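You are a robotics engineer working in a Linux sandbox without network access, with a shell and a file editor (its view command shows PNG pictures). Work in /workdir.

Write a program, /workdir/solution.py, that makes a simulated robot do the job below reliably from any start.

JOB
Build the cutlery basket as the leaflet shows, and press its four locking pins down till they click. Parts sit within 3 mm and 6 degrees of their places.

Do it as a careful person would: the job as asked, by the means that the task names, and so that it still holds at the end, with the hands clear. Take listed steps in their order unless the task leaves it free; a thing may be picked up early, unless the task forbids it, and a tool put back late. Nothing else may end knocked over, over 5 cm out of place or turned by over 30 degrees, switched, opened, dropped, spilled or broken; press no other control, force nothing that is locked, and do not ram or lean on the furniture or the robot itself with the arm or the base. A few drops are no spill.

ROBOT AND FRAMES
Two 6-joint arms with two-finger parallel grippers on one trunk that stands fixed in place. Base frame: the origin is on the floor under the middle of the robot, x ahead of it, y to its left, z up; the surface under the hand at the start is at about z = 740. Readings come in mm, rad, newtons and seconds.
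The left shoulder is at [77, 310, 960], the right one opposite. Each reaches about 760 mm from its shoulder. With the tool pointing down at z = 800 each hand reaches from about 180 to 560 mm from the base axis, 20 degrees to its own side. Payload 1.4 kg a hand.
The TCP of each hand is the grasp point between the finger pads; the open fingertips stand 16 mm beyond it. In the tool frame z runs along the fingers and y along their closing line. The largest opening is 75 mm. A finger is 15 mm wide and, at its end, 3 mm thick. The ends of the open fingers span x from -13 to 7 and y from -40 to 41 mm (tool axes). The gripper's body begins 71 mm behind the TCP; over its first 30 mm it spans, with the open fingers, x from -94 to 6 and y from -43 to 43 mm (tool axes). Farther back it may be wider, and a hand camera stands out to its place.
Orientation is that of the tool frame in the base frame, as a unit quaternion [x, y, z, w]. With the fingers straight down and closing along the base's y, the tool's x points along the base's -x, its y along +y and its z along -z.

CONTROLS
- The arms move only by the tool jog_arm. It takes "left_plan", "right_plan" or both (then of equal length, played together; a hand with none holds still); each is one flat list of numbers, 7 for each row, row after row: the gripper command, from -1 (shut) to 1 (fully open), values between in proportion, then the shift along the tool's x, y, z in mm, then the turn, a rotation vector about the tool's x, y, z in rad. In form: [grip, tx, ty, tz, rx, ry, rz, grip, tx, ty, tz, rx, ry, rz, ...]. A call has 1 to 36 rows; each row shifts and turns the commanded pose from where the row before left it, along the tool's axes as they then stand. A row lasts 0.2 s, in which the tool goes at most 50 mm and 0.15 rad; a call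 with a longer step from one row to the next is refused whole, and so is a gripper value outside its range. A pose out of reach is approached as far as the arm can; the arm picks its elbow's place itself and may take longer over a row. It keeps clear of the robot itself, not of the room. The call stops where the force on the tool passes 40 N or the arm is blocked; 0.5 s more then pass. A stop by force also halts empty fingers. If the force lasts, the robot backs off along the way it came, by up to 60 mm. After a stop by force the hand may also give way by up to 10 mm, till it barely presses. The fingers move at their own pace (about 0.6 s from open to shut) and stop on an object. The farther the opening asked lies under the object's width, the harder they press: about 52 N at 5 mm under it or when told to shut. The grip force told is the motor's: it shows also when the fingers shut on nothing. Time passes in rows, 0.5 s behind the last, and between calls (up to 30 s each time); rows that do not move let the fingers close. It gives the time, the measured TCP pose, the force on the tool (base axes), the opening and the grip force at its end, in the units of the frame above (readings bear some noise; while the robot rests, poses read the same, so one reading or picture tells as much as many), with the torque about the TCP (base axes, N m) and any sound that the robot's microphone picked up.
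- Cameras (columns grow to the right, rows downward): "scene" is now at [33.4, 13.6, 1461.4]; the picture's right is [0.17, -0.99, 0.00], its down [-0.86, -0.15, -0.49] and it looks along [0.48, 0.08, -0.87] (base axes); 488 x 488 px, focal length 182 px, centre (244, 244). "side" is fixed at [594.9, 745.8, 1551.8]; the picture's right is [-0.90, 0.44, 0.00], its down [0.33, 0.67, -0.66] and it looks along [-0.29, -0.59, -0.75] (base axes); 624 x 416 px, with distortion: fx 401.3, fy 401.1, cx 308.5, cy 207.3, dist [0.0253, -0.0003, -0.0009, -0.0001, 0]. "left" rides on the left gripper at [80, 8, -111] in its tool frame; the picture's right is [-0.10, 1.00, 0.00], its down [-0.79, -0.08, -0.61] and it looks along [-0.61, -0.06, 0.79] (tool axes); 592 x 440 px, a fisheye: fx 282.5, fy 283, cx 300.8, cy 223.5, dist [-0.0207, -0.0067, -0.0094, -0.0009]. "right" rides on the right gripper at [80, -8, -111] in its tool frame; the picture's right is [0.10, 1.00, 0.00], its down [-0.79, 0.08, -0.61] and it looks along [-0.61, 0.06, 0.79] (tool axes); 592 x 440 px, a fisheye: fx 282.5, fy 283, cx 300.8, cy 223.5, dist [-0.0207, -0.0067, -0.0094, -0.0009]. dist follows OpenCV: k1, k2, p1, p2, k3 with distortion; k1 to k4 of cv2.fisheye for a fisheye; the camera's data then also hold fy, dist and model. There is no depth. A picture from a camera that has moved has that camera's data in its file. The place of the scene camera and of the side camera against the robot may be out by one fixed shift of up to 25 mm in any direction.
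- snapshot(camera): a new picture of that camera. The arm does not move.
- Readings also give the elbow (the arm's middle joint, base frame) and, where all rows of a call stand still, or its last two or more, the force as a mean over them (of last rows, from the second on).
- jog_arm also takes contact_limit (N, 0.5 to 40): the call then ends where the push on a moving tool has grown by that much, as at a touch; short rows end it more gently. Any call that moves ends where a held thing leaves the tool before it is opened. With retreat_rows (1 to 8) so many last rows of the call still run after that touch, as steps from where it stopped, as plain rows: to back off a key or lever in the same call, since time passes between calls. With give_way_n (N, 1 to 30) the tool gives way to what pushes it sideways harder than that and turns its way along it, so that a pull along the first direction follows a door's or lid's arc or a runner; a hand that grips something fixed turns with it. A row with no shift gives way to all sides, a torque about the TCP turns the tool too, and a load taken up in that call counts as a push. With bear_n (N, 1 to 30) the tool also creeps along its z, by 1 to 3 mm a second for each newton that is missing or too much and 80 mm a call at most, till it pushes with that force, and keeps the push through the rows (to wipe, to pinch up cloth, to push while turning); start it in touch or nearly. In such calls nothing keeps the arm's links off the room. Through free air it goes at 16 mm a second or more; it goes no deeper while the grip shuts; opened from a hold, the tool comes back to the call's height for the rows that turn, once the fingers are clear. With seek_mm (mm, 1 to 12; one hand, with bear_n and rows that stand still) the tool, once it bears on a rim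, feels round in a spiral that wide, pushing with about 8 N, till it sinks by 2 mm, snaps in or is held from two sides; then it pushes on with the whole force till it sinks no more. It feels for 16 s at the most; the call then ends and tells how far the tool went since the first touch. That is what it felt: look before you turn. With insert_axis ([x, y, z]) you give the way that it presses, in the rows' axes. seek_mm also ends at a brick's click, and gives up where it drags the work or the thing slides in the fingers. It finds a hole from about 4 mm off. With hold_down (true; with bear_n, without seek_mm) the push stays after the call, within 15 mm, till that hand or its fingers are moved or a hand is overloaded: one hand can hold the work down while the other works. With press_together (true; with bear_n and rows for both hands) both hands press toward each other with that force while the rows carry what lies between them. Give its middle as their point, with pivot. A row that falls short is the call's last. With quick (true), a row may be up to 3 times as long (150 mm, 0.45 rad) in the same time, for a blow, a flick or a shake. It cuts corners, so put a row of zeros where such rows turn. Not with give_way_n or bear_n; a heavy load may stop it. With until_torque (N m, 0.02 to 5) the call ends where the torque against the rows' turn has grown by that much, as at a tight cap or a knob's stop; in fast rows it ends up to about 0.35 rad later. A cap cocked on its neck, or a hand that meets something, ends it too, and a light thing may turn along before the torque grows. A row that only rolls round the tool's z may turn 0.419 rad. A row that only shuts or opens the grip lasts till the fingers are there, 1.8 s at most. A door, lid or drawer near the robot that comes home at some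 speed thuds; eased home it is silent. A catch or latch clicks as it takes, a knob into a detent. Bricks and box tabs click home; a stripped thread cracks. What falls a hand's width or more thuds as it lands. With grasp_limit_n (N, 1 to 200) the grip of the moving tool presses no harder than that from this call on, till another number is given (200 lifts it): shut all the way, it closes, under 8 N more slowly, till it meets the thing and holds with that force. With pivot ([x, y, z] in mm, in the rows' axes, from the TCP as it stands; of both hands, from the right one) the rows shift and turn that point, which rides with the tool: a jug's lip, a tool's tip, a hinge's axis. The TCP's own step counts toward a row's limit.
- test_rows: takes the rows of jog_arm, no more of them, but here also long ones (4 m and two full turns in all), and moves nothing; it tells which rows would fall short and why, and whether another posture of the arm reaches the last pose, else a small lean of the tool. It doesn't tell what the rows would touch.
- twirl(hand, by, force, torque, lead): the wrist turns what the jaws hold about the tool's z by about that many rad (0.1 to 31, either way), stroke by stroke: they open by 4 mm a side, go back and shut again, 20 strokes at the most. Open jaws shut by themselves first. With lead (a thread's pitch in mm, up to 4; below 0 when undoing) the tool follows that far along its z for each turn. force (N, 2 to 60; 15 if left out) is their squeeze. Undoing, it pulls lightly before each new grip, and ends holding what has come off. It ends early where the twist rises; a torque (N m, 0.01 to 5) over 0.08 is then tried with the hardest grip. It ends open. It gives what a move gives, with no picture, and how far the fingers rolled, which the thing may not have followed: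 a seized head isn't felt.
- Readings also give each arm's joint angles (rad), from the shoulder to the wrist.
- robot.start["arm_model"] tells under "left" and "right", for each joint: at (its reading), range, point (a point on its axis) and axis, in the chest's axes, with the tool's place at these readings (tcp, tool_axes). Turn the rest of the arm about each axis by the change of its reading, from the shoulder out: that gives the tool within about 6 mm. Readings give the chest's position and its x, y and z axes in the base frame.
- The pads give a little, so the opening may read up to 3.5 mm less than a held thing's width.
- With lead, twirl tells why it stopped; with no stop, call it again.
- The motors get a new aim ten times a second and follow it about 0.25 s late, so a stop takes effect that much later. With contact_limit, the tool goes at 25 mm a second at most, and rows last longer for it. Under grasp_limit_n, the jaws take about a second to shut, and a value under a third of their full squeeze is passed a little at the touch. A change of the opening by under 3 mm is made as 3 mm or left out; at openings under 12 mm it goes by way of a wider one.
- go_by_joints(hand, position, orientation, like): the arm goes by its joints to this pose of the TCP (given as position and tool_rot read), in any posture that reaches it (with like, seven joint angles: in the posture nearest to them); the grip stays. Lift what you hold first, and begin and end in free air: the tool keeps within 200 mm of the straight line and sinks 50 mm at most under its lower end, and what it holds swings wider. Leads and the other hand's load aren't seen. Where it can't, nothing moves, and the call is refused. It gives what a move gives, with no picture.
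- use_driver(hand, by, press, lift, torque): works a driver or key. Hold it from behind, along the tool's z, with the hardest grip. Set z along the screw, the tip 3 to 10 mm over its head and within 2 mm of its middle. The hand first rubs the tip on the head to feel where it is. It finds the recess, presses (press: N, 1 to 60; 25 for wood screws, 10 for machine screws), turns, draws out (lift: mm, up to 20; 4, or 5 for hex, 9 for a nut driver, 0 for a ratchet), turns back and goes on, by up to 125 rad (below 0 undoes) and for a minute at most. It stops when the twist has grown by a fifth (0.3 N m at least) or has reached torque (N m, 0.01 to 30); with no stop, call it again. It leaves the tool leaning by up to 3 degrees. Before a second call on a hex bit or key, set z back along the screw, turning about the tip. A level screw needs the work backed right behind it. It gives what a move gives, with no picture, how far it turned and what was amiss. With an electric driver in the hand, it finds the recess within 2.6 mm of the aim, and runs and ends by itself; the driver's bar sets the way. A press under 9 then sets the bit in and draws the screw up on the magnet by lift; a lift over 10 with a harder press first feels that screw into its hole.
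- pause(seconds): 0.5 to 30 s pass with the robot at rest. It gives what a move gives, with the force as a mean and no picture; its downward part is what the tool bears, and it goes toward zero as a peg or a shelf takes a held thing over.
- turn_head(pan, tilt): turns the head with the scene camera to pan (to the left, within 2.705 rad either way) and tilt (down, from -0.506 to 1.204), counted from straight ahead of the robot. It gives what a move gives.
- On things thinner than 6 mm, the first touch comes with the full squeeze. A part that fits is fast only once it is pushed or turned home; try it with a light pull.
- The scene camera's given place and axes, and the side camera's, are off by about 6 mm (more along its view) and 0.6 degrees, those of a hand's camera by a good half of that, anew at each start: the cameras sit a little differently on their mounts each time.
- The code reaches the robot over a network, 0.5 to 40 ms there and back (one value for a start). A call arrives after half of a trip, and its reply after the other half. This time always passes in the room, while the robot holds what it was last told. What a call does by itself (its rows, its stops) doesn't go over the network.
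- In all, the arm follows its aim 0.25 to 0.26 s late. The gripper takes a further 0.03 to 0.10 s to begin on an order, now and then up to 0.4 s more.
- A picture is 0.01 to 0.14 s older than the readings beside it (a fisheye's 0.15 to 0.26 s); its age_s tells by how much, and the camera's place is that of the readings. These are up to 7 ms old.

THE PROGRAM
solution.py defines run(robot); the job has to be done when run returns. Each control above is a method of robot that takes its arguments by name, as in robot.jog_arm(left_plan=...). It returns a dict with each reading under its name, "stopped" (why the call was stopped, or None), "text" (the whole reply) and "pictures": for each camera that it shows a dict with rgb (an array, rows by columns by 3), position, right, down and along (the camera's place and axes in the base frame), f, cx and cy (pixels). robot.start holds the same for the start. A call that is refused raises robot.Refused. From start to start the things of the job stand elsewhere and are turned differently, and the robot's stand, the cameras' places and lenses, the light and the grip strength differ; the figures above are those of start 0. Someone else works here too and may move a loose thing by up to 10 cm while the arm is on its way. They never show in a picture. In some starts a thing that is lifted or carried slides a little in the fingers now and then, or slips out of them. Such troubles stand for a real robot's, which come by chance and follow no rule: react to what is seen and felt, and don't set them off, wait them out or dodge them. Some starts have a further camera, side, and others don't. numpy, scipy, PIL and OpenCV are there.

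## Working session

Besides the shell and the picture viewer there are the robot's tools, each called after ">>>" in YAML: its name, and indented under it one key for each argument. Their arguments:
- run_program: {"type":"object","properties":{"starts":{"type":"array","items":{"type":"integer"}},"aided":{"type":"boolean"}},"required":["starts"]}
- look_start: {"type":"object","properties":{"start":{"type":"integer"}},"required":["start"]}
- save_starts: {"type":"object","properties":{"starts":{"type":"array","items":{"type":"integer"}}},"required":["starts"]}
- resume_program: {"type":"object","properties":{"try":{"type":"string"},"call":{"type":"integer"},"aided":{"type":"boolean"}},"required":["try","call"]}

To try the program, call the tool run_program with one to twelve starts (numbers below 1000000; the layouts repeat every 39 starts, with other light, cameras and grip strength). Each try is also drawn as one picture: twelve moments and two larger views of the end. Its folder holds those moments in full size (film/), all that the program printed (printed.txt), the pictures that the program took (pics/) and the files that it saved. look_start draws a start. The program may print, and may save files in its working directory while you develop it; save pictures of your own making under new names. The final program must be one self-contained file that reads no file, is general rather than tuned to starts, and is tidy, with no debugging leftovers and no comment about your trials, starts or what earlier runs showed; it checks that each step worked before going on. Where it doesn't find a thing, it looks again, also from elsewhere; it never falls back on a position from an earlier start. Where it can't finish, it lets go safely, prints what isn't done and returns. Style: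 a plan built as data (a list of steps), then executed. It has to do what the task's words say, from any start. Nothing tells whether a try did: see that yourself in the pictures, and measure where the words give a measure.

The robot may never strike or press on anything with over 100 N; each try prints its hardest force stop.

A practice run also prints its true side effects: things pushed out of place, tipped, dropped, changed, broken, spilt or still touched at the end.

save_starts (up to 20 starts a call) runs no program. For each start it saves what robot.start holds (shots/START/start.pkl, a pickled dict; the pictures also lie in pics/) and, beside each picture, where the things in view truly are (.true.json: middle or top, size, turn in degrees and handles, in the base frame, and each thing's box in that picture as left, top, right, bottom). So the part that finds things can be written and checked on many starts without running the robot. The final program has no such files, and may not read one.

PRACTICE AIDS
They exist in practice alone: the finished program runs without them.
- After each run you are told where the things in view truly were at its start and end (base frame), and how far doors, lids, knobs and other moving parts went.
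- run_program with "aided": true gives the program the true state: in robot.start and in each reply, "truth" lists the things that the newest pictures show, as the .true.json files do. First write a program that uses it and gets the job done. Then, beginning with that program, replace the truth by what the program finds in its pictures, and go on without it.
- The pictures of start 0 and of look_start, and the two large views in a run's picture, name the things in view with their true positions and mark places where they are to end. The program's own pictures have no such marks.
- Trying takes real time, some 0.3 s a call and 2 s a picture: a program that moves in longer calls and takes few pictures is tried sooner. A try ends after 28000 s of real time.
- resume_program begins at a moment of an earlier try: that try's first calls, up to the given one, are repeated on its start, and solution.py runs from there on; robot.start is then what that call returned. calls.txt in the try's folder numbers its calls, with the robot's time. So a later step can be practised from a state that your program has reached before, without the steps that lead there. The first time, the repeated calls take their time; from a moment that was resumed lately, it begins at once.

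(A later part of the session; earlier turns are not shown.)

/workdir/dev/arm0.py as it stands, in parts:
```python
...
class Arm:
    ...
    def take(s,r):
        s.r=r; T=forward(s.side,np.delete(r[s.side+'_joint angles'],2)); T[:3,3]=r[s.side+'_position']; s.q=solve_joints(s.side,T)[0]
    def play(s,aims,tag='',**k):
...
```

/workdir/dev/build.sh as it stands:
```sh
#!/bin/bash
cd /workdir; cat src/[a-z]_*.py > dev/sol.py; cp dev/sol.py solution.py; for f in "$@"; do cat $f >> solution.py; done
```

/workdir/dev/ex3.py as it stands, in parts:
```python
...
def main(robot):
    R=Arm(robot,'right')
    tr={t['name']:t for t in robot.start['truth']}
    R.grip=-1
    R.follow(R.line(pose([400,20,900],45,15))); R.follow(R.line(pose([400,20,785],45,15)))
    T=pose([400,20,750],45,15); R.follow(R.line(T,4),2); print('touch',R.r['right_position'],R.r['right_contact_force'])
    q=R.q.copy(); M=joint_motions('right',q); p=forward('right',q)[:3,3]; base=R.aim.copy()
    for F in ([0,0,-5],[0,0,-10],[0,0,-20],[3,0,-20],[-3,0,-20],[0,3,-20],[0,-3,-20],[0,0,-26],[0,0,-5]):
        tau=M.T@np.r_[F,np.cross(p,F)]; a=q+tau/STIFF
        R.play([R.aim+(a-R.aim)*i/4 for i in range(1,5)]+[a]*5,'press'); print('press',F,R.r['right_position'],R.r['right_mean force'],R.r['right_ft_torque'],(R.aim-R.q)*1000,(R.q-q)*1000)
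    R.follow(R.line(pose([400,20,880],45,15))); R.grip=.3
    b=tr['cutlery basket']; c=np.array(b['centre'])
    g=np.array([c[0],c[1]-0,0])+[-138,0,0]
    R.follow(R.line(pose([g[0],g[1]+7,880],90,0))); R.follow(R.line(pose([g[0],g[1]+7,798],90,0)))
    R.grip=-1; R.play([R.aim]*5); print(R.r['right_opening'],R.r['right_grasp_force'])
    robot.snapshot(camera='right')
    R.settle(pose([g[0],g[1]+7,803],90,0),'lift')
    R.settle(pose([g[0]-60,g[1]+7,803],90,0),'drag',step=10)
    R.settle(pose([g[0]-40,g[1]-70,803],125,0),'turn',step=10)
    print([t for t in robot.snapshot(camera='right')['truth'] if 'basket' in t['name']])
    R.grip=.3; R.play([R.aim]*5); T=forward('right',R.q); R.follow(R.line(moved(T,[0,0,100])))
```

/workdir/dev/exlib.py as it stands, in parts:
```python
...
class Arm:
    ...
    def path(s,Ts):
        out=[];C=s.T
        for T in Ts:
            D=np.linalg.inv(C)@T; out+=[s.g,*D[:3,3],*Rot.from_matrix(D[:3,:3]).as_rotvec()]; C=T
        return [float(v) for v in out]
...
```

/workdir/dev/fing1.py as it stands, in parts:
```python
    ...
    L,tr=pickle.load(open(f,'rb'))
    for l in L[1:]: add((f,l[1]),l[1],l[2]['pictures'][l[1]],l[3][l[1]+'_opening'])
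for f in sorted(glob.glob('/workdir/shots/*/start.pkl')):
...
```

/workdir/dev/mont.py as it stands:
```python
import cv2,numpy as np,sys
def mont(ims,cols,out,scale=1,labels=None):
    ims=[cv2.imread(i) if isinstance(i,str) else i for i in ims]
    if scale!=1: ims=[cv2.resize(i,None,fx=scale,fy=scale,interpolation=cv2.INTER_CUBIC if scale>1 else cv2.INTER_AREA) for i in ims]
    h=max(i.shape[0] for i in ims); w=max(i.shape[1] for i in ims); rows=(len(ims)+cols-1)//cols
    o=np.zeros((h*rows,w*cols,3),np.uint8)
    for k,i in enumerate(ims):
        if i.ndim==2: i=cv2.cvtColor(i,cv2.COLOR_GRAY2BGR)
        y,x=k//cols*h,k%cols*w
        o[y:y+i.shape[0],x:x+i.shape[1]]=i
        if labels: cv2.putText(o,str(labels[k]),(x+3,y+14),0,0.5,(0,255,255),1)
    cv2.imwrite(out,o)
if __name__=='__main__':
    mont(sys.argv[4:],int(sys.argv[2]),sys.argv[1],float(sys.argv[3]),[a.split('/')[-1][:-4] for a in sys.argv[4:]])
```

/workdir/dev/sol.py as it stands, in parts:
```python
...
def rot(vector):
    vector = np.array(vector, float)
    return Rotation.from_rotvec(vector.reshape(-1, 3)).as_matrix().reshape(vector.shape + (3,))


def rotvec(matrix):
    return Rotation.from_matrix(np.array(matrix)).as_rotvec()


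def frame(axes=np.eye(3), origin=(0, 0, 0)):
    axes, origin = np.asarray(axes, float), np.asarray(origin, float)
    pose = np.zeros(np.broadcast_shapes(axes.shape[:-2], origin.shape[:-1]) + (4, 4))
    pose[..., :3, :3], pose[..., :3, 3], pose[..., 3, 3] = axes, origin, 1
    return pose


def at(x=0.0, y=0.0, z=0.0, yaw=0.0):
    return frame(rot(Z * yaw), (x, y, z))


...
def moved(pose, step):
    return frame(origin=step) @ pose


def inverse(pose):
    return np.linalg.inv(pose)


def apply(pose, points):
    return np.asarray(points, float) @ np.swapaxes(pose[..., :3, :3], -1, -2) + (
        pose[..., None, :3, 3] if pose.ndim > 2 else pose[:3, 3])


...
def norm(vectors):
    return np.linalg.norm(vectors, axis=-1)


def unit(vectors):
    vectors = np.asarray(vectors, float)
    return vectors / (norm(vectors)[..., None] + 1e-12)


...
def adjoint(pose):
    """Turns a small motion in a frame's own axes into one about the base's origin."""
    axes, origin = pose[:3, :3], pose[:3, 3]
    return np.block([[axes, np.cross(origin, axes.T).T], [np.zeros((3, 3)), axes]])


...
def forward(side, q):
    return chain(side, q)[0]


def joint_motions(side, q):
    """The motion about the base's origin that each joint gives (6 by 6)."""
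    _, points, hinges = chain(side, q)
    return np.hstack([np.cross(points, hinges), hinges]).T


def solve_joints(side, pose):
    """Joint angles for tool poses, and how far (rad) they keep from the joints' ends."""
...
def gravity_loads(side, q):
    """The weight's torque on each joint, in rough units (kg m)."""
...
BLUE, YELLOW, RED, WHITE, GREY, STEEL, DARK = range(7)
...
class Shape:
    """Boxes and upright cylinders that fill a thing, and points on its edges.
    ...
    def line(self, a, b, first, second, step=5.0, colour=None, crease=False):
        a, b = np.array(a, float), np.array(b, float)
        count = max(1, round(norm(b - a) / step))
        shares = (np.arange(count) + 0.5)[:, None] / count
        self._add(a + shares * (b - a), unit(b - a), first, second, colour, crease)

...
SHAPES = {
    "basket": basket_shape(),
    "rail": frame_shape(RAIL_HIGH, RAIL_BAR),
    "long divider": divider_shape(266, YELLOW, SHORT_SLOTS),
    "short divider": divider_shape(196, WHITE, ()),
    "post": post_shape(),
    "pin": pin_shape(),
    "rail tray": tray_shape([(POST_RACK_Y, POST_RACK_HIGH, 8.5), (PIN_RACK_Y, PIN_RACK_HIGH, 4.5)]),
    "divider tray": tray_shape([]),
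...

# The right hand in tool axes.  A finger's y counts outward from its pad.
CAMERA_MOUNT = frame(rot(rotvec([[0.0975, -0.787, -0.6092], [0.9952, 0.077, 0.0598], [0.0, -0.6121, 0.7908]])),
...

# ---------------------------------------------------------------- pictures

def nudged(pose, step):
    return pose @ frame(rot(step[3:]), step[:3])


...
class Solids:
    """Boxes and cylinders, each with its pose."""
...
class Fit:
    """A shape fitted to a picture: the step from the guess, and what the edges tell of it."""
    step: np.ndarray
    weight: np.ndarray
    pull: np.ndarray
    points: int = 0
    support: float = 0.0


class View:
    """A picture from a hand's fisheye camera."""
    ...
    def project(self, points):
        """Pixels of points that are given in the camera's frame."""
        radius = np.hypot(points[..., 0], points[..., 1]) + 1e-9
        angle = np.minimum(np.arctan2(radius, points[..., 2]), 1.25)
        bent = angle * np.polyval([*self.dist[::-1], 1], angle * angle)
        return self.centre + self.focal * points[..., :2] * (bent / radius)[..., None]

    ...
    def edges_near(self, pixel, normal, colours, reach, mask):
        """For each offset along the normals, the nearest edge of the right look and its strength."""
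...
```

View /workdir/pics/a.png

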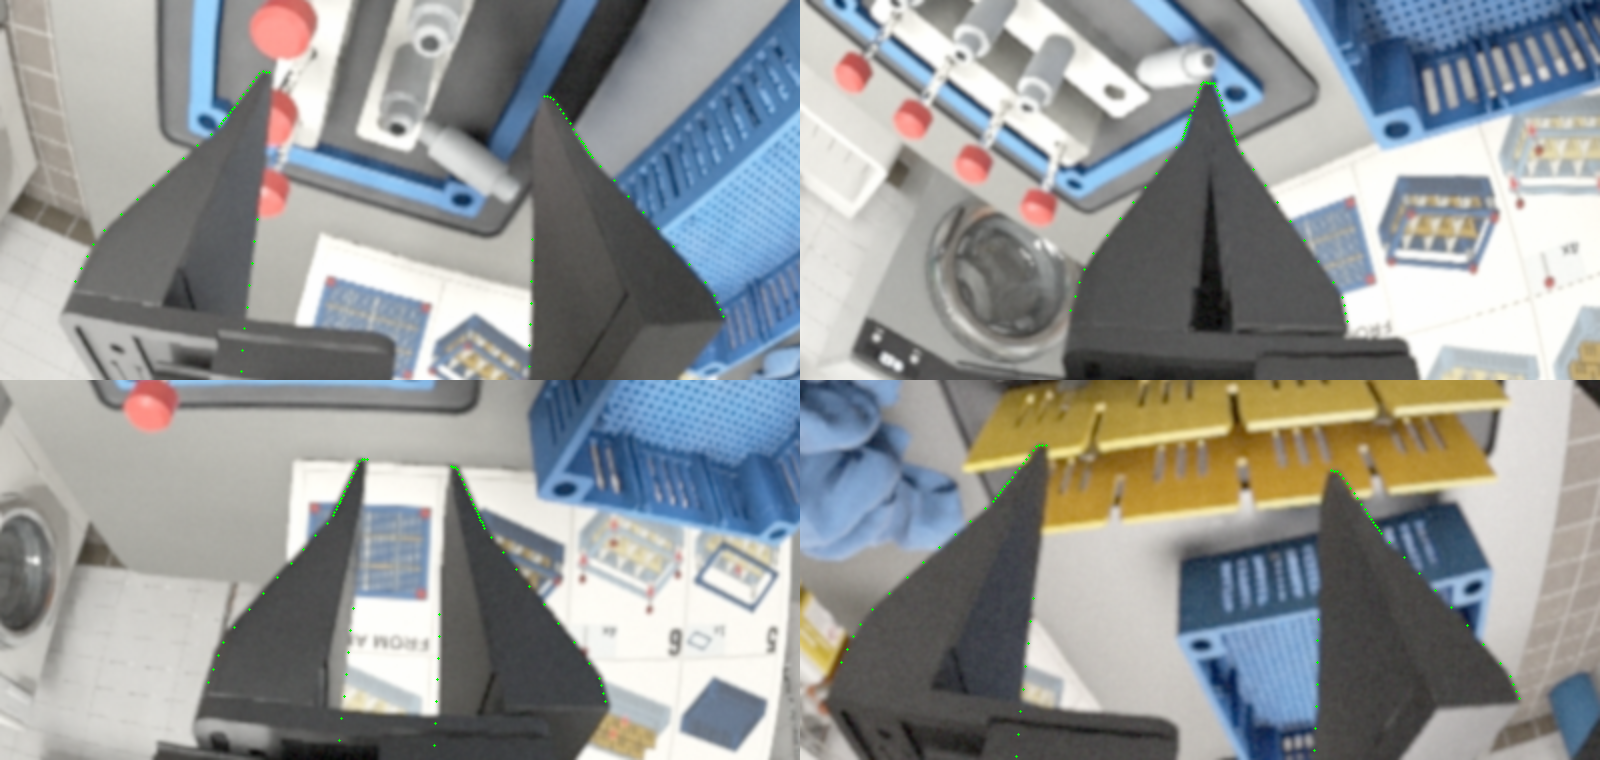

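```bash
cd /workdir; python3 - <<'EOF'
s=open('src/b_models.py').read()
i=s.index("# The right hand in tool axes.")
s=s[:i]+'''# The right hand's fingers in tool axes, y counting outward from the pad: the back's outline, and the pad's far edge.
FINGER_BACKS = {-1: [(6.4, 0, 14.2), (7.8, 2.1, 12), (7.7, 5.05, -4.7), (8, 6.7, -14.6), (7.5, 22.3, -51.4), (5.3, 23.95, -62)],
                1: [(5.8, 0, 15.3), (8.1, 1.2, 11.35), (8, 4.35, -6.2), (8.2, 5.85, -15), (8.2, 22.7, -55.5), (8, 22.9, -62.4)]}
FINGER_PADS = {-1: [(-17.3, 0.5, 4.4), (-37, 1.5, -20.5)], 1: [(-17.6, 0.4, 4.4), (-44, 1.3, -30)]}


def finger_lines(side, opening):
    for sign in (-1, 1):
        way = sign if side == "right" else -sign
        yield way, *(np.array(line[sign]) * [1, way, 1] + way * opening / 2 * Y for line in (FINGER_BACKS, FINGER_PADS))


def fingers_shape(side, opening):
    shape = Shape(DARK)
    to_camera = unit(X - Z)
    for way, back, pad in finger_lines(side, opening):
        shape.line(back[0], back[1], to_camera, Z, 1.0, crease=True)
        for a, b in zip(back[1:], back[2:]):
            shape.line(a, b, to_camera, way * Y, 2.5, crease=True)
        if opening > 18:
            shape.line(*pad, to_camera, -way * Y, 3.0, crease=True)
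    return shape


'''
open('src/b_models.py','w').write(s)
EOF
cat > src/d_world.py <<'EOF'
# ---------------------------------------------------------------- the filter

OFFSET_DOUBT = np.array([0.015, 0.02, 0.02, 0.03, 0.03, 0.03])
SAG, SAG_DOUBT = np.zeros(6), np.array([0.001, 0.02, 0.03, 0.1, 0.1, 0.1])
PLAY_DOUBT, PLAY_TRAVEL = np.array([0.004, 0.004, 0.004, 0.006, 0.006, 0.006]), 0.15
MOUNT_DOUBT = np.array([2.2, 2.2, 3.8, 0.006, 0.006, 0.006])


def doubts(level, height, tilt, yaw):
    return np.array([level, level, height, tilt, tilt, yaw])


class Thing:
    """Its pose is given in the base frame or, while a hand holds it, in that tool's frame."""

    def __init__(self, kind, pose, index, base):
        self.kind, self.shape, self.own_pose, self.index = kind, SHAPES[kind], pose, index
        self.base, self.hand = base, None
        self.fit = None

    @property
    def pose(self):
        return self.hand.tool() @ self.own_pose if self.hand else self.own_pose

    @property
    def place(self):
        return self.pose[:3, 3]

    def rides_on(self, other):
        return self is other or (self.base is not None and self.base.rides_on(other))


class Hand:
    """What is known of an arm: its readings, and how far the truth lies from them."""

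    def __init__(self, side, world, start):
        self.side, self.world = side, world
        self.errors = np.array([np.zeros(6), SAG, np.zeros(6)])
        self.index = world.grow(np.concatenate([OFFSET_DOUBT, SAG_DOUBT, PLAY_DOUBT, MOUNT_DOUBT]))
        self.joints = np.delete(start[side + "_joint angles"], 2)
        self.read(start)
        picture = start["pictures"][side]
        axes = rot(rotvec(np.transpose([picture["right"], picture["down"], picture["along"]])))
        self.mount = inverse(forward(side, self.joints)) @ frame(axes, picture["position"])

    def read(self, reply):
        pose = forward(self.side, np.delete(reply[self.side + "_joint angles"], 2))
        pose[:3, 3] = reply[self.side + "_position"]
        joints = solve_joints(self.side, pose)[0]
        kept = np.exp(-abs(joints - self.joints) / PLAY_TRAVEL)
        self.errors[2] *= kept
        self.world.fade(self.index[12:18], kept, PLAY_DOUBT)
        self.joints, self.opening = joints, max(0.0, reply[self.side + "_opening"])

    def true_joints(self, joints):
        return joints + self.errors[0] + self.errors[1] * gravity_loads(self.side, joints) + self.errors[2]

    def read_joints(self, true_joints):
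        joints = true_joints
        for _ in range(3):
            joints = joints + true_joints - self.true_joints(joints)
        return joints

    def tool(self):
        return forward(self.side, self.true_joints(self.joints))

    def camera(self):
        return self.tool() @ self.mount

    def motion(self, of_camera=False):
        """How the tool or the camera moves with the filter's state."""
        motion = np.zeros((6, len(self.world.cov)))
        joints = joint_motions(self.side, self.true_joints(self.joints))
        motion[:, self.index[:18]] = np.hstack([joints, joints * gravity_loads(self.side, self.joints), joints])
        if of_camera:
            motion[:, self.index[18:]] = adjoint(self.camera())
        return motion

    def mask(self, view):
        """The part of a picture that the gripper leaves free."""
        covered = np.zeros(view.lens.shape, np.uint8)
        for way, back, pad in finger_lines(self.side, self.opening):
            corners = np.vstack([back, pad[0] + 2.2 * (pad[1] - pad[0]), pad[0], back[0] - 19 * X])
            outline = view.project(apply(inverse(self.mount), corners))
            cv2.fillPoly(covered, [np.rint(outline).astype(np.int32)], 1)
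            covered[int(outline[len(back) - 1, 1]):, 105:495] = 1
        return view.lens * (cv2.dilate(covered, np.ones((7, 7), np.uint8)) == 0)


class World:
    """The poses of all things and the arms' errors, with their joint covariance."""

    def __init__(self):
        self.cov = np.zeros((0, 0))
        self.things, self.hands = [], []

    def grow(self, sigmas):
        index = len(self.cov) + np.arange(len(sigmas))
        self.cov = np.pad(self.cov, (0, len(sigmas)))
        self.cov[index, index] = np.square(sigmas)
        return index

    def fade(self, index, kept, sigmas):
        self.cov[index] *= kept[:, None]
        self.cov[:, index] *= kept
        self.cov[index, index] += (1 - kept ** 2) * sigmas ** 2

    def of(self, *kinds):
        return [thing for thing in self.things if thing.kind in kinds]

    def solids(self, without=()):
        return Solids([(thing.shape, thing.pose) for thing in self.things if thing not in without])

    def motion(self, thing):
        motion = thing.hand.motion() if thing.hand else np.zeros((6, len(self.cov)))
        motion[:, thing.index] = adjoint(thing.pose)
        return motion

    def _tie(self, thing, pose, motion, sigmas):
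        """From now on the thing's error is that motion, and a doubt of its own."""
        link = np.eye(len(self.cov))
        link[thing.index] = np.linalg.solve(adjoint(pose), motion)
        self.cov = link @ self.cov @ link.T
        self.cov[thing.index, thing.index] += np.square(sigmas)

    def add(self, kind, pose, sigmas, base=None):
        thing = Thing(kind, pose, self.grow(np.zeros(6)), base)
        self.things.append(thing)
        self.put(thing, pose, sigmas, base)
        return thing

    def put(self, thing, pose, sigmas, base=None):
        """Forgets where a thing was; it is now believed to be at this pose, resting on base."""
        self._tie(thing, pose, self.motion(base) if base else np.zeros((6, len(self.cov))), sigmas)
        thing.own_pose, thing.base, thing.hand = pose, base, None

    def hand_over(self, thing, hand, sigmas, base=None):
        """A hand takes the thing, or with None lets go of it."""
        pose = thing.pose
        self._tie(thing, pose, self.motion(thing) - (hand.motion() if hand else 0), sigmas)
        thing.own_pose, thing.hand, thing.base = inverse(hand.tool()) @ pose if hand else pose, hand, base

    def loosen(self, thing, sigmas):
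        """The thing may have moved by so much, with all that rests on it."""
        spread = np.zeros((len(self.cov), 6))
        for rider in self.things:
            if rider.rides_on(thing):
                spread[rider.index] = adjoint(inverse(rider.pose) @ thing.pose) * sigmas
        self.cov += spread @ spread.T

    def update(self, slopes, weight, pull):
        """Takes in a measurement of slopes @ state, given by its normal equations."""
        cross = self.cov @ slopes.T
        gain = cross @ np.linalg.inv(np.eye(len(pull)) + weight @ slopes @ cross)
        self.cov -= gain @ weight @ cross.T
        self.cov = (self.cov + self.cov.T) / 2
        step = gain @ pull
        for thing in self.things:
            thing.own_pose = nudged(thing.own_pose, step[thing.index])
        for hand in self.hands:
            hand.errors += step[hand.index[:18]].reshape(3, 6)
            hand.mount = nudged(hand.mount, step[hand.index[18:]])

    def match(self, hand, view, shape, pose, motion, others, mask=None, least=0.35):
        """Fits a shape to a picture and, where enough of its edges show, learns from that."""
        view.pose = hand.camera()
        slopes = np.linalg.solve(adjoint(pose), motion - hand.motion(of_camera=True))
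        blur = np.diag(np.repeat([0.15, 0.0007], 3) ** 2)
        fit = view.fit(shape, pose, slopes @ self.cov @ slopes.T + blur, others, mask)
        if fit.points >= 12 and fit.support > least + 2.5 / fit.points:
            soften = np.linalg.inv(np.eye(6) + fit.weight @ blur)
            self.update(slopes, soften @ fit.weight, soften @ fit.pull)
            fit.used = True
        return fit

    def see_fingers(self, hand, view):
        view.pose = hand.camera()
        held = Solids([(thing.shape, thing.pose) for thing in self.things if thing.hand is hand])
        self.match(hand, view, fingers_shape(hand.side, hand.opening), hand.tool(), hand.motion(), held, view.lens, 0.45)
        view.free = hand.mask(view)

    def see(self, hand, view, things):
        for thing in things:
            thing.fit = self.match(hand, view, thing.shape, thing.pose, self.motion(thing), self.solids([thing]))
        view.pose = hand.camera()


EOF
sed -i 's/    support: float = 0.0/    support: float = 0.0\n    used: bool = False/' src/c_view.py; dev/build.sh
cat > dev/ds.py <<'EOF'
import sys,glob,pickle,time,json
sys.path.insert(0,'/workdir/dev')
import sol
from sol import *
from mont import mont
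np.set_printoptions(precision=2,suppress=True,linewidth=200)
def truth_of(s):
    tr={}
    out=[]
    for f in sorted(glob.glob(f'/workdir/shots/{s}/pics/*.true.json')):
        for t in json.load(open(f))['things']:
            k=(t['name'],tuple(t['centre']))
            if k not in tr: tr[k]=t
    return list(tr.values())
def tpose(t):
    n=t['name']; c=np.array(t['centre']); y=np.radians(t['yaw'])
    if n=='cutlery basket': return 'basket',at(c[0],c[1],740,y)
    if n=='top rail': return 'rail',at(c[0],c[1],744,y)
    if 'divider' in n and 'tray' not in n: return n,at(c[0],c[1],744,y)
    if 'tray' in n: return n,at(c[0],c[1],740,y+np.pi/2)
    if n=='locking pin': return 'pin',at(c[0],c[1],c[2]-49)
    if n=='corner post': return 'post',at(*c)
    return None,None
def draw(view,w,things=None,scale=1,gamma=.7):
    im=cv2.resize((255*(np.clip(view.rgb[...,::-1],0,255)/255)**gamma).astype('u1'),None,fx=scale,fy=scale,interpolation=cv2.INTER_CUBIC)
    for t in things or w.things:
        px=view.outline(t.shape,t.pose,w.solids([t]),view.free)[0]
        col=(0,255,0) if t.fit and t.fit.used else (255,0,255)
        for p in px: 
            x,y=int((p[0]+.5)*scale),int((p[1]+.5)*scale); im[y:y+1+(scale>1),x:x+1+(scale>1)]=col
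    return im
STARTS=[1,2,4,5,6,9,10,12,18,24,28,34]
def load(s):
    L,tr=pickle.load(open(f'/workdir/runs/006_start{s}/log.pkl','rb'))
    st=dict(L[0][3]); st['pictures']={}
    w=World()
    hands={}
    for side in ('right','left'):
        l=[l for l in L if l[1]==side][0]; st=dict(l[3]); st['pictures']=l[2]['pictures']
        hands[side]=Hand(side,w,st); w.hands.append(hands[side])
    return L[1:],w,hands
EOF
cat > dev/t1.py <<'EOF'
from ds import *
sol.PLAY_DOUBT[:]=.008
OUT=[]
for s in STARTS:
    L,w,H=load(s); tr=truth_of(s)
    for t in tr:
        k,p=tpose(t)
        if k=='basket' : w.add(k,p,doubts(.4,.1,.0003,.006))
        if k=='rail': rail=w.add(k,p,doubts(.4,.2,.0003,.006))
        if k and 'divider' in k and 'tray' not in k: w.add(k,p,doubts(.4,.2,.01,.006))
    w.add('rail tray',moved(rail.pose,-4*Z),doubts(.5,.1,.0003,.003),rail)
    for t in tr:
        k,p=tpose(t)
        if k=='pin' or k=='post' and t['tilt']<3: w.add(k,p,doubts(1,.5,.03,.001))
    w.things.sort(key=lambda t:['basket','rail','long divider','short divider','rail tray','pin','post'].index(t.kind))
    ims=[]
    for i,l in enumerate(L):
        h=H[l[1]]; h.read(l[3]); v=View(l[2]['pictures'][l[1]]); t0=time.time()
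        w.see_fingers(h,v); w.see(h,v,w.things)
        if s==int(sys.argv[1]): print(i,l[1],round(time.time()-t0,2),' '.join(f'{t.kind[0]+t.kind[-1]}:{t.fit.points}/{t.fit.support:.2f}' for t in w.things if t.fit.points)); ims.append(draw(v,w))
        res=[]
        for t in w.things:
            if t.fit.used:
                px,nr,sl,r=v.outline(t.shape,t.pose,w.solids([t]),v.free); pl,st=v.edges_near(px,nr,r[:,9],4,v.free); c=pl.shape[1]//2
                res.append((t.kind,r,pl[:,c],st[:,c],norm(sl[:,:3])))
        OUT.append((s,l[1],h.joints.copy(),h.true_joints(h.joints),res,[(t.kind,t.fit.points,t.fit.support) for t in w.things]))
    print(s,[(np.round(H[k].errors[0]*1000),np.round(H[k].errors[1]*1000)) for k in ['right']])
    if ims: mont([ims[i] for i in (0,1,3,5,11,13)],3,'/workdir/pics/a.png')
pickle.dump(OUT,open('/workdir/dev/t1.pkl','wb'))
EOF
cd dev; time python3 t1.py 2
```

```text
Traceback (most recent call last):
  File "/workdir/dev/t1.py", line 19, in <module>
    w.see_fingers(h,v); w.see(h,v,w.things)
                        ~~~~~^^^^^^^^^^^^^^
  File "/workdir/dev/sol.py", line 788, in see
    thing.fit = self.match(hand, view, thing.shape, thing.pose, self.motion(thing), self.solids([thing]))
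                ~~~~~~~~~~^^^^^^^^^^^^^^^^^^^^^^^^^^^^^^^^^^^^^^^^^^^^^^^^^^^^^^^^^^^^^^^^^^^^^^^^^^^^^^^
  File "/workdir/dev/sol.py", line 773, in match
    fit = view.fit(shape, pose, slopes @ self.cov @ slopes.T + blur, others, mask)
  File "/workdir/dev/sol.py", line 578, in fit
    pixel, normal, slopes, rows = self.outline(shape, nudged(pose, root @ found), others, mask)
                                  ~~~~~~~~~~~~^^^^^^^^^^^^^^^^^^^^^^^^^^^^^^^^^^^^^^^^^^^^^^^^^
  File "/workdir/dev/sol.py", line 537, in outline
    keep[keep] = ~Solids([(shape, pose)]).hide(eye, probe[keep], -0.1)
                  ~~~~~~~~~~~~~~~~~~~~~~~~~~~~^^^^^^^^^^^^^^^^^^^^^^^^
  File "/workdir/dev/sol.py", line 457, in hide
    way = self._local(points) - start + 1e-9
          ~~~~~~~~~~~^^^^^^^^
  File "/workdir/dev/sol.py", line 452, in _local
    return flat.reshape(points.shape[:-1] + (-1, 3)) - np.einsum("si,sij->sj", self.centres, self.axes)
           ~~~~~~~~~~~~^^^^^^^^^^^^^^^^^^^^^^^^^^^^^
ValueError: cannot reshape array of size 0 into shape (0,newaxis,3)

real	0m0.747s
user	0m0.844s
sys	0m0.107s
```

```bash
cd /workdir; sed -i 's/points.shape\[:-1\] + (-1, 3))/points.shape[:-1] + self.centres.shape)/' src/c_view.py; dev/build.sh; cd dev; time python3 t1.py 2
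```

```text
1 [(array([-8., -6., -8., 14., -8., 62.]), array([ 0., 10.,  2.,  2.,  9.,  1.]))]
0 right 0.14 bt:206/0.67 rl:338/0.82 ry:224/0.69 pn:63/0.85 pn:65/0.85 pn:65/0.83 pn:65/0.82 pt:70/0.87 pt:84/0.83 pt:74/0.84
1 right 0.13 bt:169/0.72 rl:379/0.79 ry:236/0.70 pn:64/0.80 pn:65/0.80 pn:64/0.81 pn:65/0.78 pt:73/0.79 pt:82/0.80 pt:74/0.78
2 right 0.15 bt:452/0.58 rl:267/0.63 lr:19/0.94 lr:57/0.75 ry:213/0.72 pn:63/0.77 pn:65/0.75 pn:64/0.83 pn:64/0.83 pt:73/0.85 pt:84/0.76 pt:74/0.82
3 right 0.09 bt:425/0.74 rl:60/0.86 lr:26/0.90 ry:6/0.94 pt:81/0.82
4 right 0.17 bt:509/0.48 rl:285/0.83 lr:50/0.96 lr:96/0.59 sr:46/0.29 sr:46/0.22 sr:46/0.30 ry:212/0.70 pn:19/0.83 pn:39/0.75 pn:51/0.78 pn:60/0.76 pt:76/0.74 pt:81/0.64 pt:76/0.77
5 right 0.17 bt:479/0.42 rl:286/0.80 lr:35/0.96 lr:50/0.38 sr:34/0.07 sr:35/0.01 sr:36/0.02 ry:185/0.61 pn:22/0.79 pn:50/0.70 pn:56/0.65 pn:61/0.70 pt:65/0.84 pt:79/0.79 pt:75/0.86
6 right 0.14 bt:209/0.78 rl:339/0.77 ry:209/0.70 pn:62/0.76 pn:62/0.77 pn:59/0.82 pt:74/0.84 pt:32/0.81 pt:73/0.83
7 right 0.09 bt:413/0.60 rl:22/0.91 lr:17/0.87 lr:46/0.76 sr:10/0.89 ry:28/0.82 pt:79/0.72
8 right 0.15 bt:13/0.99 rl:392/0.78 ry:249/0.73 pn:55/0.71 pn:42/0.71 pn:29/0.82 pn:40/0.81 pt:75/0.81 pt:81/0.70 pt:76/0.68
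9 right 0.2 bt:287/0.58 rl:215/0.79 lr:16/0.85 lr:45/0.77 ry:232/0.65 pn:36/0.77 pn:59/0.77 pn:59/0.76 pn:61/0.79 pt:37/0.87 pt:78/0.62 pt:76/0.81
10 right 0.1 bt:385/0.64 rl:8/0.84 lr:7/0.97 ry:25/0.92 pt:78/0.65
11 left 0.13 bt:130/0.52 lr:73/0.68 lr:57/0.98 sr:109/0.87 sr:88/0.92 sr:90/0.82
12 left 0.08 bt:104/0.58 lr:106/0.94 lr:97/0.92 sr:38/0.87 sr:37/0.85 sr:59/0.94
13 left 0.15 bt:412/0.50 rl:366/0.68 lr:56/0.93 lr:63/0.94 sr:26/0.90 ry:233/0.81 pn:61/0.62 pn:66/0.73 pn:67/0.79 pn:67/0.70 pt:74/0.74 pt:84/0.64 pt:74/0.73
14 left 0.15 bt:375/0.47 rl:123/0.71 lr:11/0.52 ry:117/0.83 pt:84/0.66 pt:36/0.83
15 left 0.12 bt:55/0.65 lr:106/0.93 lr:106/0.91 sr:23/0.77 sr:40/0.89 sr:66/0.94
16 left 0.19 bt:443/0.43 rl:188/0.70 lr:33/0.93 ry:112/0.81 pn:59/0.72 pn:45/0.69 pt:74/0.67 pt:13/0.67
2 [(array([  7.,  28., -28.,  43.,  35., -10.]), array([  0.,  -4.,  -6., -72.,   1.,  -2.]))]
4 [(array([ 10., -30.,  36., -49., -10., -23.]), array([  0., -11.,  24.,  54.,  14.,   5.]))]
5 [(array([ 13., -33.,  37., -45.,   1.,  31.]), array([  0.,  -1., -10.,  44.,  15.,  17.]))]
6 [(array([  3., -23.,  14., -17.,   3.,  -1.]), array([ 0., -0., 15., 27., 59., -0.]))]
9 [(array([ 22., -33.,  31., -43.,  48., -26.]), array([ 0., -4., 16., 59., 27.,  2.]))]
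10 [(array([ 13.,  15., -38.,  57.,  31., -32.]), array([  0.,  23., -27.,  24.,  -2.,  -4.]))]
12 [(array([  7., -13.,   1.,  -7.,  15., -15.]), array([  0.,  10.,  -3.,  79., -14.,  -1.]))]
18 [(array([-20., -41.,  36., -42., -43.,  21.]), array([  0.,  -3.,  36., -16., -15.,   6.]))]
24 [(array([  9., -10.,  -5.,   7.,  18.,  13.]), array([ 0.,  7.,  3., 35., 20.,  2.]))]
28 [(array([ -5.,   0., -18.,  35.,   8., 121.]), array([ 0., 12.,  0., -1.,  7.,  0.]))]
34 [(array([ 6., -6., -8., 17., 20.,  4.]), array([  0.,  11., -10., -34.,  -9.,  -1.]))]
real	0m35.538s
user	0m35.766s
sys	0m0.267s
```

View /workdir/pics/a.png

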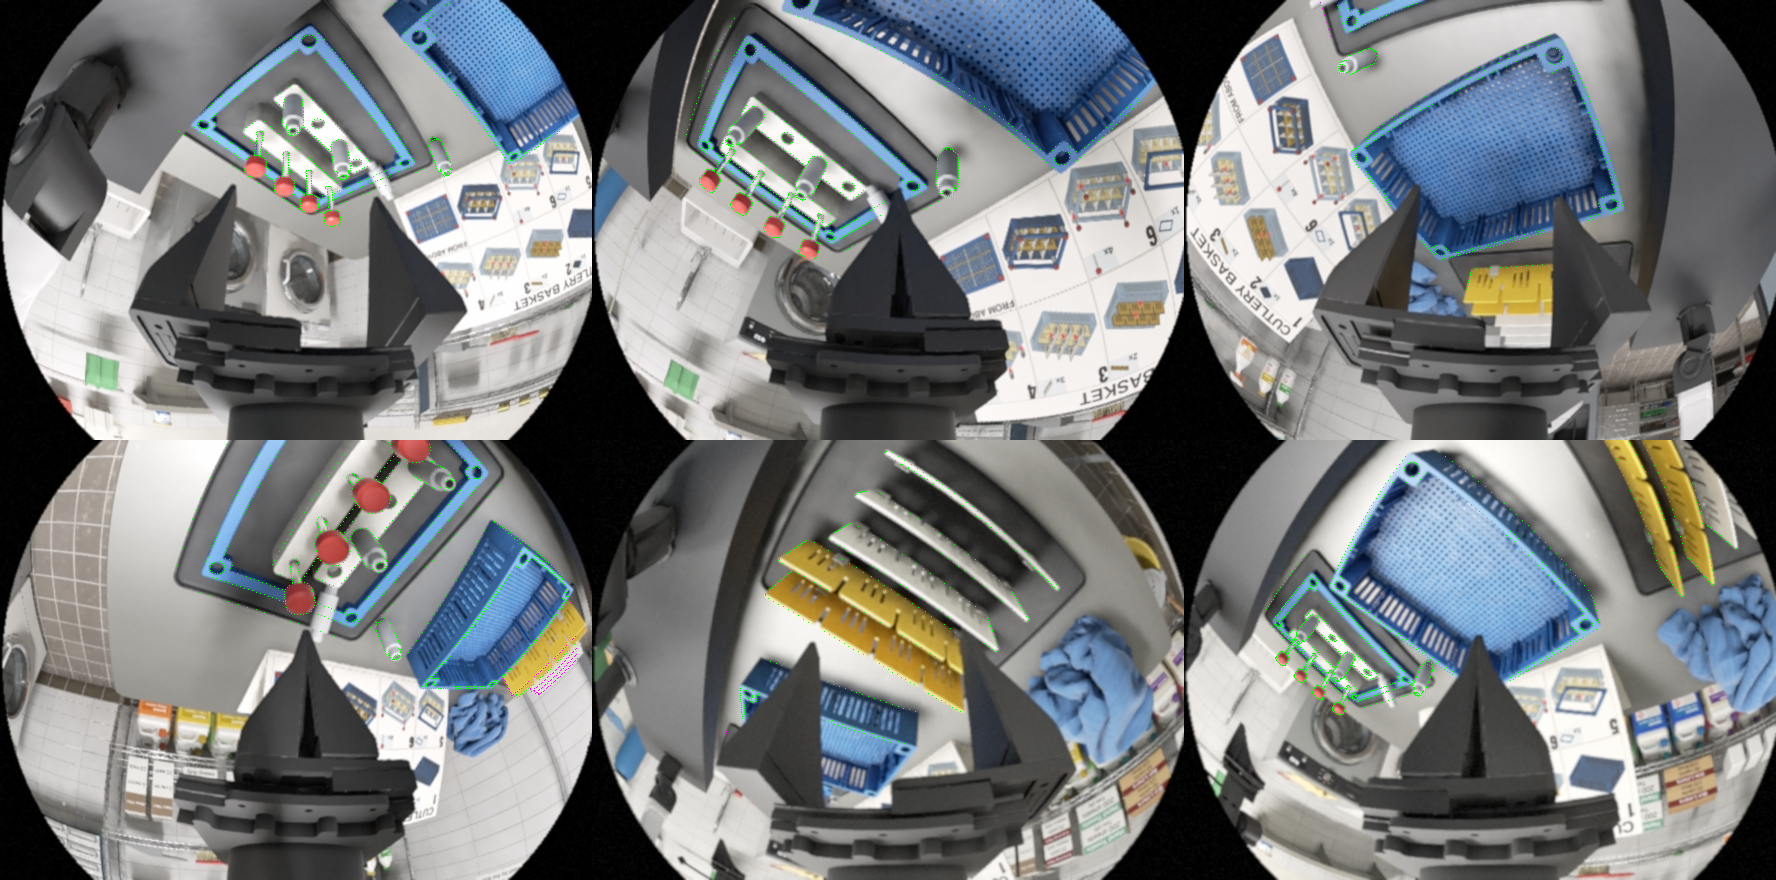

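```bash
cd /workdir/dev; cat > t2.py <<'EOF'
from ds import *
O=pickle.load(open('t1.pkl','rb'))
G={}
for s,side,q,qt,res,su in O:
    for kind,r,e,st,gain in res:
        for i in range(len(r)):
            if gain[i]<.9: continue
            x,y,z=abs(r[i,0]),abs(r[i,1]),r[i,2]; t=r[i,3:6]; vert=abs(t[2])>.9; out=r[i,6:9]
            if kind in('post','pin'): key=(kind,'barrel' if vert else 'ring',round(np.hypot(x,y),1),(round(z/12)*12) if vert else round(z,1),'' if vert else 'up' if out[2]>.5 else 'dn' if out[2]<-.5 else 'side')
            elif 'divider' in kind: key=(kind,'end' if vert else 'line' if abs(t[0])>.9 else 'cap',0 if vert else z,abs(out).argmax())
            elif kind in('basket','rail'):
                ring=abs(np.hypot(x-126,y-91)-8)<.01
                key=(kind,'vert' if vert else 'ring' if ring else ('y',y) if abs(t[0])>.9 else ('x',x),0 if vert else z,int(r[i,10]),int(out[2]))
            else:
                y=r[i,1]; ring=min(abs(np.hypot(x-a,abs(y)-27.5)-b) for a in(25,75) for b in(8.5,4.5))<.01
                key=(kind,'ring' if ring else ('y',y) if abs(t[0])>.9 else ('x',x),z,int(r[i,10]))
            G.setdefault(str(key).replace('np.float64','').replace('np.int64',''),[]).append((e[i]/gain[i],st[i]))
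for k in sorted(G):
    a=np.array(G[k]); g=a[a[:,1]>.3,0]
    if len(g)>15 and (len(sys.argv)<2 or any(n in k for n in sys.argv[1:])): print(k,len(a),round(len(g)/len(a),2),np.percentile(g,[15,50,85]))
EOF
python3 t2.py
```

```text
('basket', 'ring', (70.0), 0, 0) 1379 1.0 [0.29 0.76 1.28]
('basket', 'ring', (70.0), 1, 0) 1409 1.0 [0.04 0.5  0.95]
('basket', 'vert', 0, 0, 0) 415 0.82 [-0.59  0.11  1.12]
('basket', ('x', (112.0)), (70.0), 0, 0) 378 0.69 [-0.31  0.18  0.76]
('basket', ('x', (112.0)), (70.0), 1, 0) 354 0.84 [-0.47  0.02  0.52]
('basket', ('x', (134.5)), (70.0), 0, 0) 1429 0.61 [0.05 0.42 0.9 ]
('basket', ('x', (134.5)), (70.0), 1, 0) 1069 0.75 [0.12 0.51 1.02]
('basket', ('x', (140.0)), (0.0), 0, -1) 310 0.97 [-1.58 -0.86 -0.19]
('basket', ('x', (140.0)), (70.0), 0, 0) 1437 1.0 [-0.25  0.12  0.5 ]
('basket', ('x', (140.0)), (70.0), 1, 0) 1839 0.93 [-0.12  0.3   0.86]
('basket', ('y', (105.0)), (0.0), 0, -1) 368 1.0 [-1.29 -0.72 -0.13]
('basket', ('y', (105.0)), (70.0), 0, 0) 1905 1.0 [-0.3  -0.01  0.28]
('basket', ('y', (105.0)), (70.0), 1, 0) 3188 0.88 [0.05 0.48 0.96]
('basket', ('y', (77.0)), (70.0), 0, 0) 428 0.69 [-0.41  0.11  0.75]
('basket', ('y', (77.0)), (70.0), 1, 0) 275 0.85 [-0.32  0.02  0.42]
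('basket', ('y', (99.5)), (70.0), 0, 0) 2636 0.5 [-0.04  0.49  1.35]
('basket', ('y', (99.5)), (70.0), 1, 0) 1575 0.7 [0.22 0.61 1.08]
('long divider', 'cap', (76.0), (0)) 208 0.97 [-0.29  0.09  0.41]
('long divider', 'end', 0, (0)) 414 1.0 [-0.25  0.    0.27]
('long divider', 'end', 0, (1)) 333 0.99 [-0.35 -0.1   0.11]
('long divider', 'line', (0.0), (2)) 404 0.97 [-0.32  0.04  0.4 ]
('long divider', 'line', (76.0), (1)) 1933 0.94 [-0.23  0.13  0.47]
('pin', 'barrel', (12.0), 84, '') 1166 1.0 [-0.78 -0.31  0.04]
('pin', 'barrel', (12.0), 96, '') 816 1.0 [-0.27  0.07  0.36]
('pin', 'barrel', (3.5), 36, '') 448 0.92 [-0.66  0.13  1.11]
('pin', 'barrel', (3.5), 48, '') 944 0.81 [-0.84 -0.07  0.57]
('pin', 'barrel', (3.5), 60, '') 896 0.91 [-0.8   0.05  0.73]
('pin', 'barrel', (3.5), 72, '') 164 0.98 [-0.89  0.15  0.75]
('pin', 'ring', (12.0), (82.0), 'dn') 2974 1.0 [-1.08 -0.5  -0.14]
('pin', 'ring', (12.0), (96.0), 'side') 3383 1.0 [-0.73 -0.32  0.05]
('post', 'barrel', (11.5), -12, '') 427 0.97 [-0.44 -0.13  0.15]
('post', 'barrel', (11.5), -24, '') 184 0.98 [-0.45 -0.17  0.09]
('post', 'barrel', (11.5), 0, '') 538 0.97 [-0.38 -0.04  0.4 ]
('post', 'barrel', (11.5), 12, '') 659 0.94 [-0.56  0.02  0.5 ]
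('post', 'barrel', (11.5), 24, '') 189 0.94 [-0.39  0.12  0.44]
('post', 'barrel', (7.5), 24, '') 619 0.89 [-0.91  0.1   0.64]
('post', 'barrel', (7.5), 36, '') 210 0.89 [-1.18  0.01  1.82]
('post', 'ring', (11.5), (-23.5), 'dn') 499 0.99 [-0.5  -0.2   0.11]
('post', 'ring', (11.5), (22.5), 'side') 793 0.92 [-0.5  -0.12  0.32]
('post', 'ring', (4.5), (35.5), 'side') 1484 1.0 [0.18 0.5  0.97]
('post', 'ring', (6.9), (-34.5), 'dn') 24 1.0 [0.08 0.34 0.6 ]
('post', 'ring', (6.9), (34.5), 'side') 1044 0.95 [-0.34  0.26  0.83]
('rail tray', 'ring', (21.0), 0) 485 0.93 [-0.16  0.35  0.84]
('rail tray', 'ring', (21.0), 1) 510 1.0 [-0.51 -0.11  0.29]
('rail tray', 'ring', (44.0), 0) 705 0.97 [-0.8  -0.21  0.56]
('rail tray', 'ring', (44.0), 1) 141 1.0 [-1.26 -0.66  0.27]
('rail tray', ('x', (170.0)), (11.0), 0) 153 0.99 [-0.29  0.31  0.6 ]
('rail tray', ('x', (93.0)), (21.0), 0) 133 0.99 [0.62 0.95 1.44]
('rail tray', ('x', (93.0)), (21.0), 1) 83 1.0 [0.11 0.48 0.75]
('rail tray', ('x', (93.0)), (44.0), 0) 122 1.0 [0.57 0.92 1.2 ]
('rail tray', ('x', (93.0)), (44.0), 1) 117 0.99 [0.12 0.5  0.83]
('rail tray', ('y', (-135.0)), (11.0), 0) 92 1.0 [0.13 0.37 0.82]
('rail tray', ('y', (-45.5)), (44.0), 0) 459 0.97 [-3.15 -2.79 -2.4 ]
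('rail tray', ('y', (-45.5)), (44.0), 1) 414 0.71 [-3.4  -3.05  1.39]
('rail tray', ('y', (-9.5)), (44.0), 0) 272 0.97 [-2.37 -1.91 -1.43]
('rail tray', ('y', (-9.5)), (44.0), 1) 965 0.94 [-2.11 -1.78 -1.32]
('rail tray', ('y', (135.0)), (11.0), 0) 429 0.98 [0.21 0.7  1.08]
('rail tray', ('y', (45.5)), (21.0), 0) 387 1.0 [0.14 0.43 0.81]
('rail tray', ('y', (45.5)), (21.0), 1) 787 1.0 [-0.03  0.23  0.48]
('rail tray', ('y', (9.5)), (21.0), 0) 586 1.0 [0.18 0.45 0.7 ]
('rail tray', ('y', (9.5)), (21.0), 1) 361 1.0 [-0.03  0.21  0.47]
('rail', 'ring', (14.0), 0, 0) 400 0.96 [0.01 0.72 1.39]
('rail', 'ring', (14.0), 1, 0) 416 0.97 [-0.44  0.35  1.32]
('rail', ('x', (112.0)), (14.0), 0, 0) 34 0.94 [-0.68 -0.23  0.26]
('rail', ('x', (112.0)), (14.0), 1, 0) 74 0.93 [-0.67 -0.3   0.23]
('rail', ('x', (125.0)), (14.0), 0, 0) 220 0.98 [0.13 0.52 0.83]
('rail', ('x', (125.0)), (14.0), 1, 0) 539 0.99 [0.16 0.63 1.13]
('rail', ('x', (140.0)), (14.0), 0, 0) 572 1.0 [-0.17  0.2   0.72]
('rail', ('x', (140.0)), (14.0), 1, 0) 262 0.97 [0.56 0.92 1.61]
('rail', ('y', (105.0)), (14.0), 0, 0) 1412 0.97 [-0.27  0.24  0.69]
('rail', ('y', (105.0)), (14.0), 1, 0) 823 0.99 [0.25 0.7  1.04]
('rail', ('y', (77.0)), (14.0), 0, 0) 54 0.94 [-0.47 -0.17  0.11]
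('rail', ('y', (77.0)), (14.0), 1, 0) 69 0.93 [-0.37 -0.1   0.1 ]
('rail', ('y', (90.0)), (14.0), 0, 0) 699 0.98 [-0.05  0.34  0.62]
('rail', ('y', (90.0)), (14.0), 1, 0) 1208 0.98 [0.36 0.74 1.12]
('short divider', 'cap', (76.0), (0)) 301 1.0 [-0.2   0.02  0.27]
('short divider', 'end', 0, (0)) 758 0.96 [-0.12  0.1   0.32]
('short divider', 'end', 0, (1)) 503 0.98 [-0.25  0.02  0.3 ]
('short divider', 'line', (0.0), (2)) 351 0.95 [-0.72  0.05  0.46]
('short divider', 'line', (76.0), (1)) 1975 1.0 [-0.13  0.07  0.35]
```

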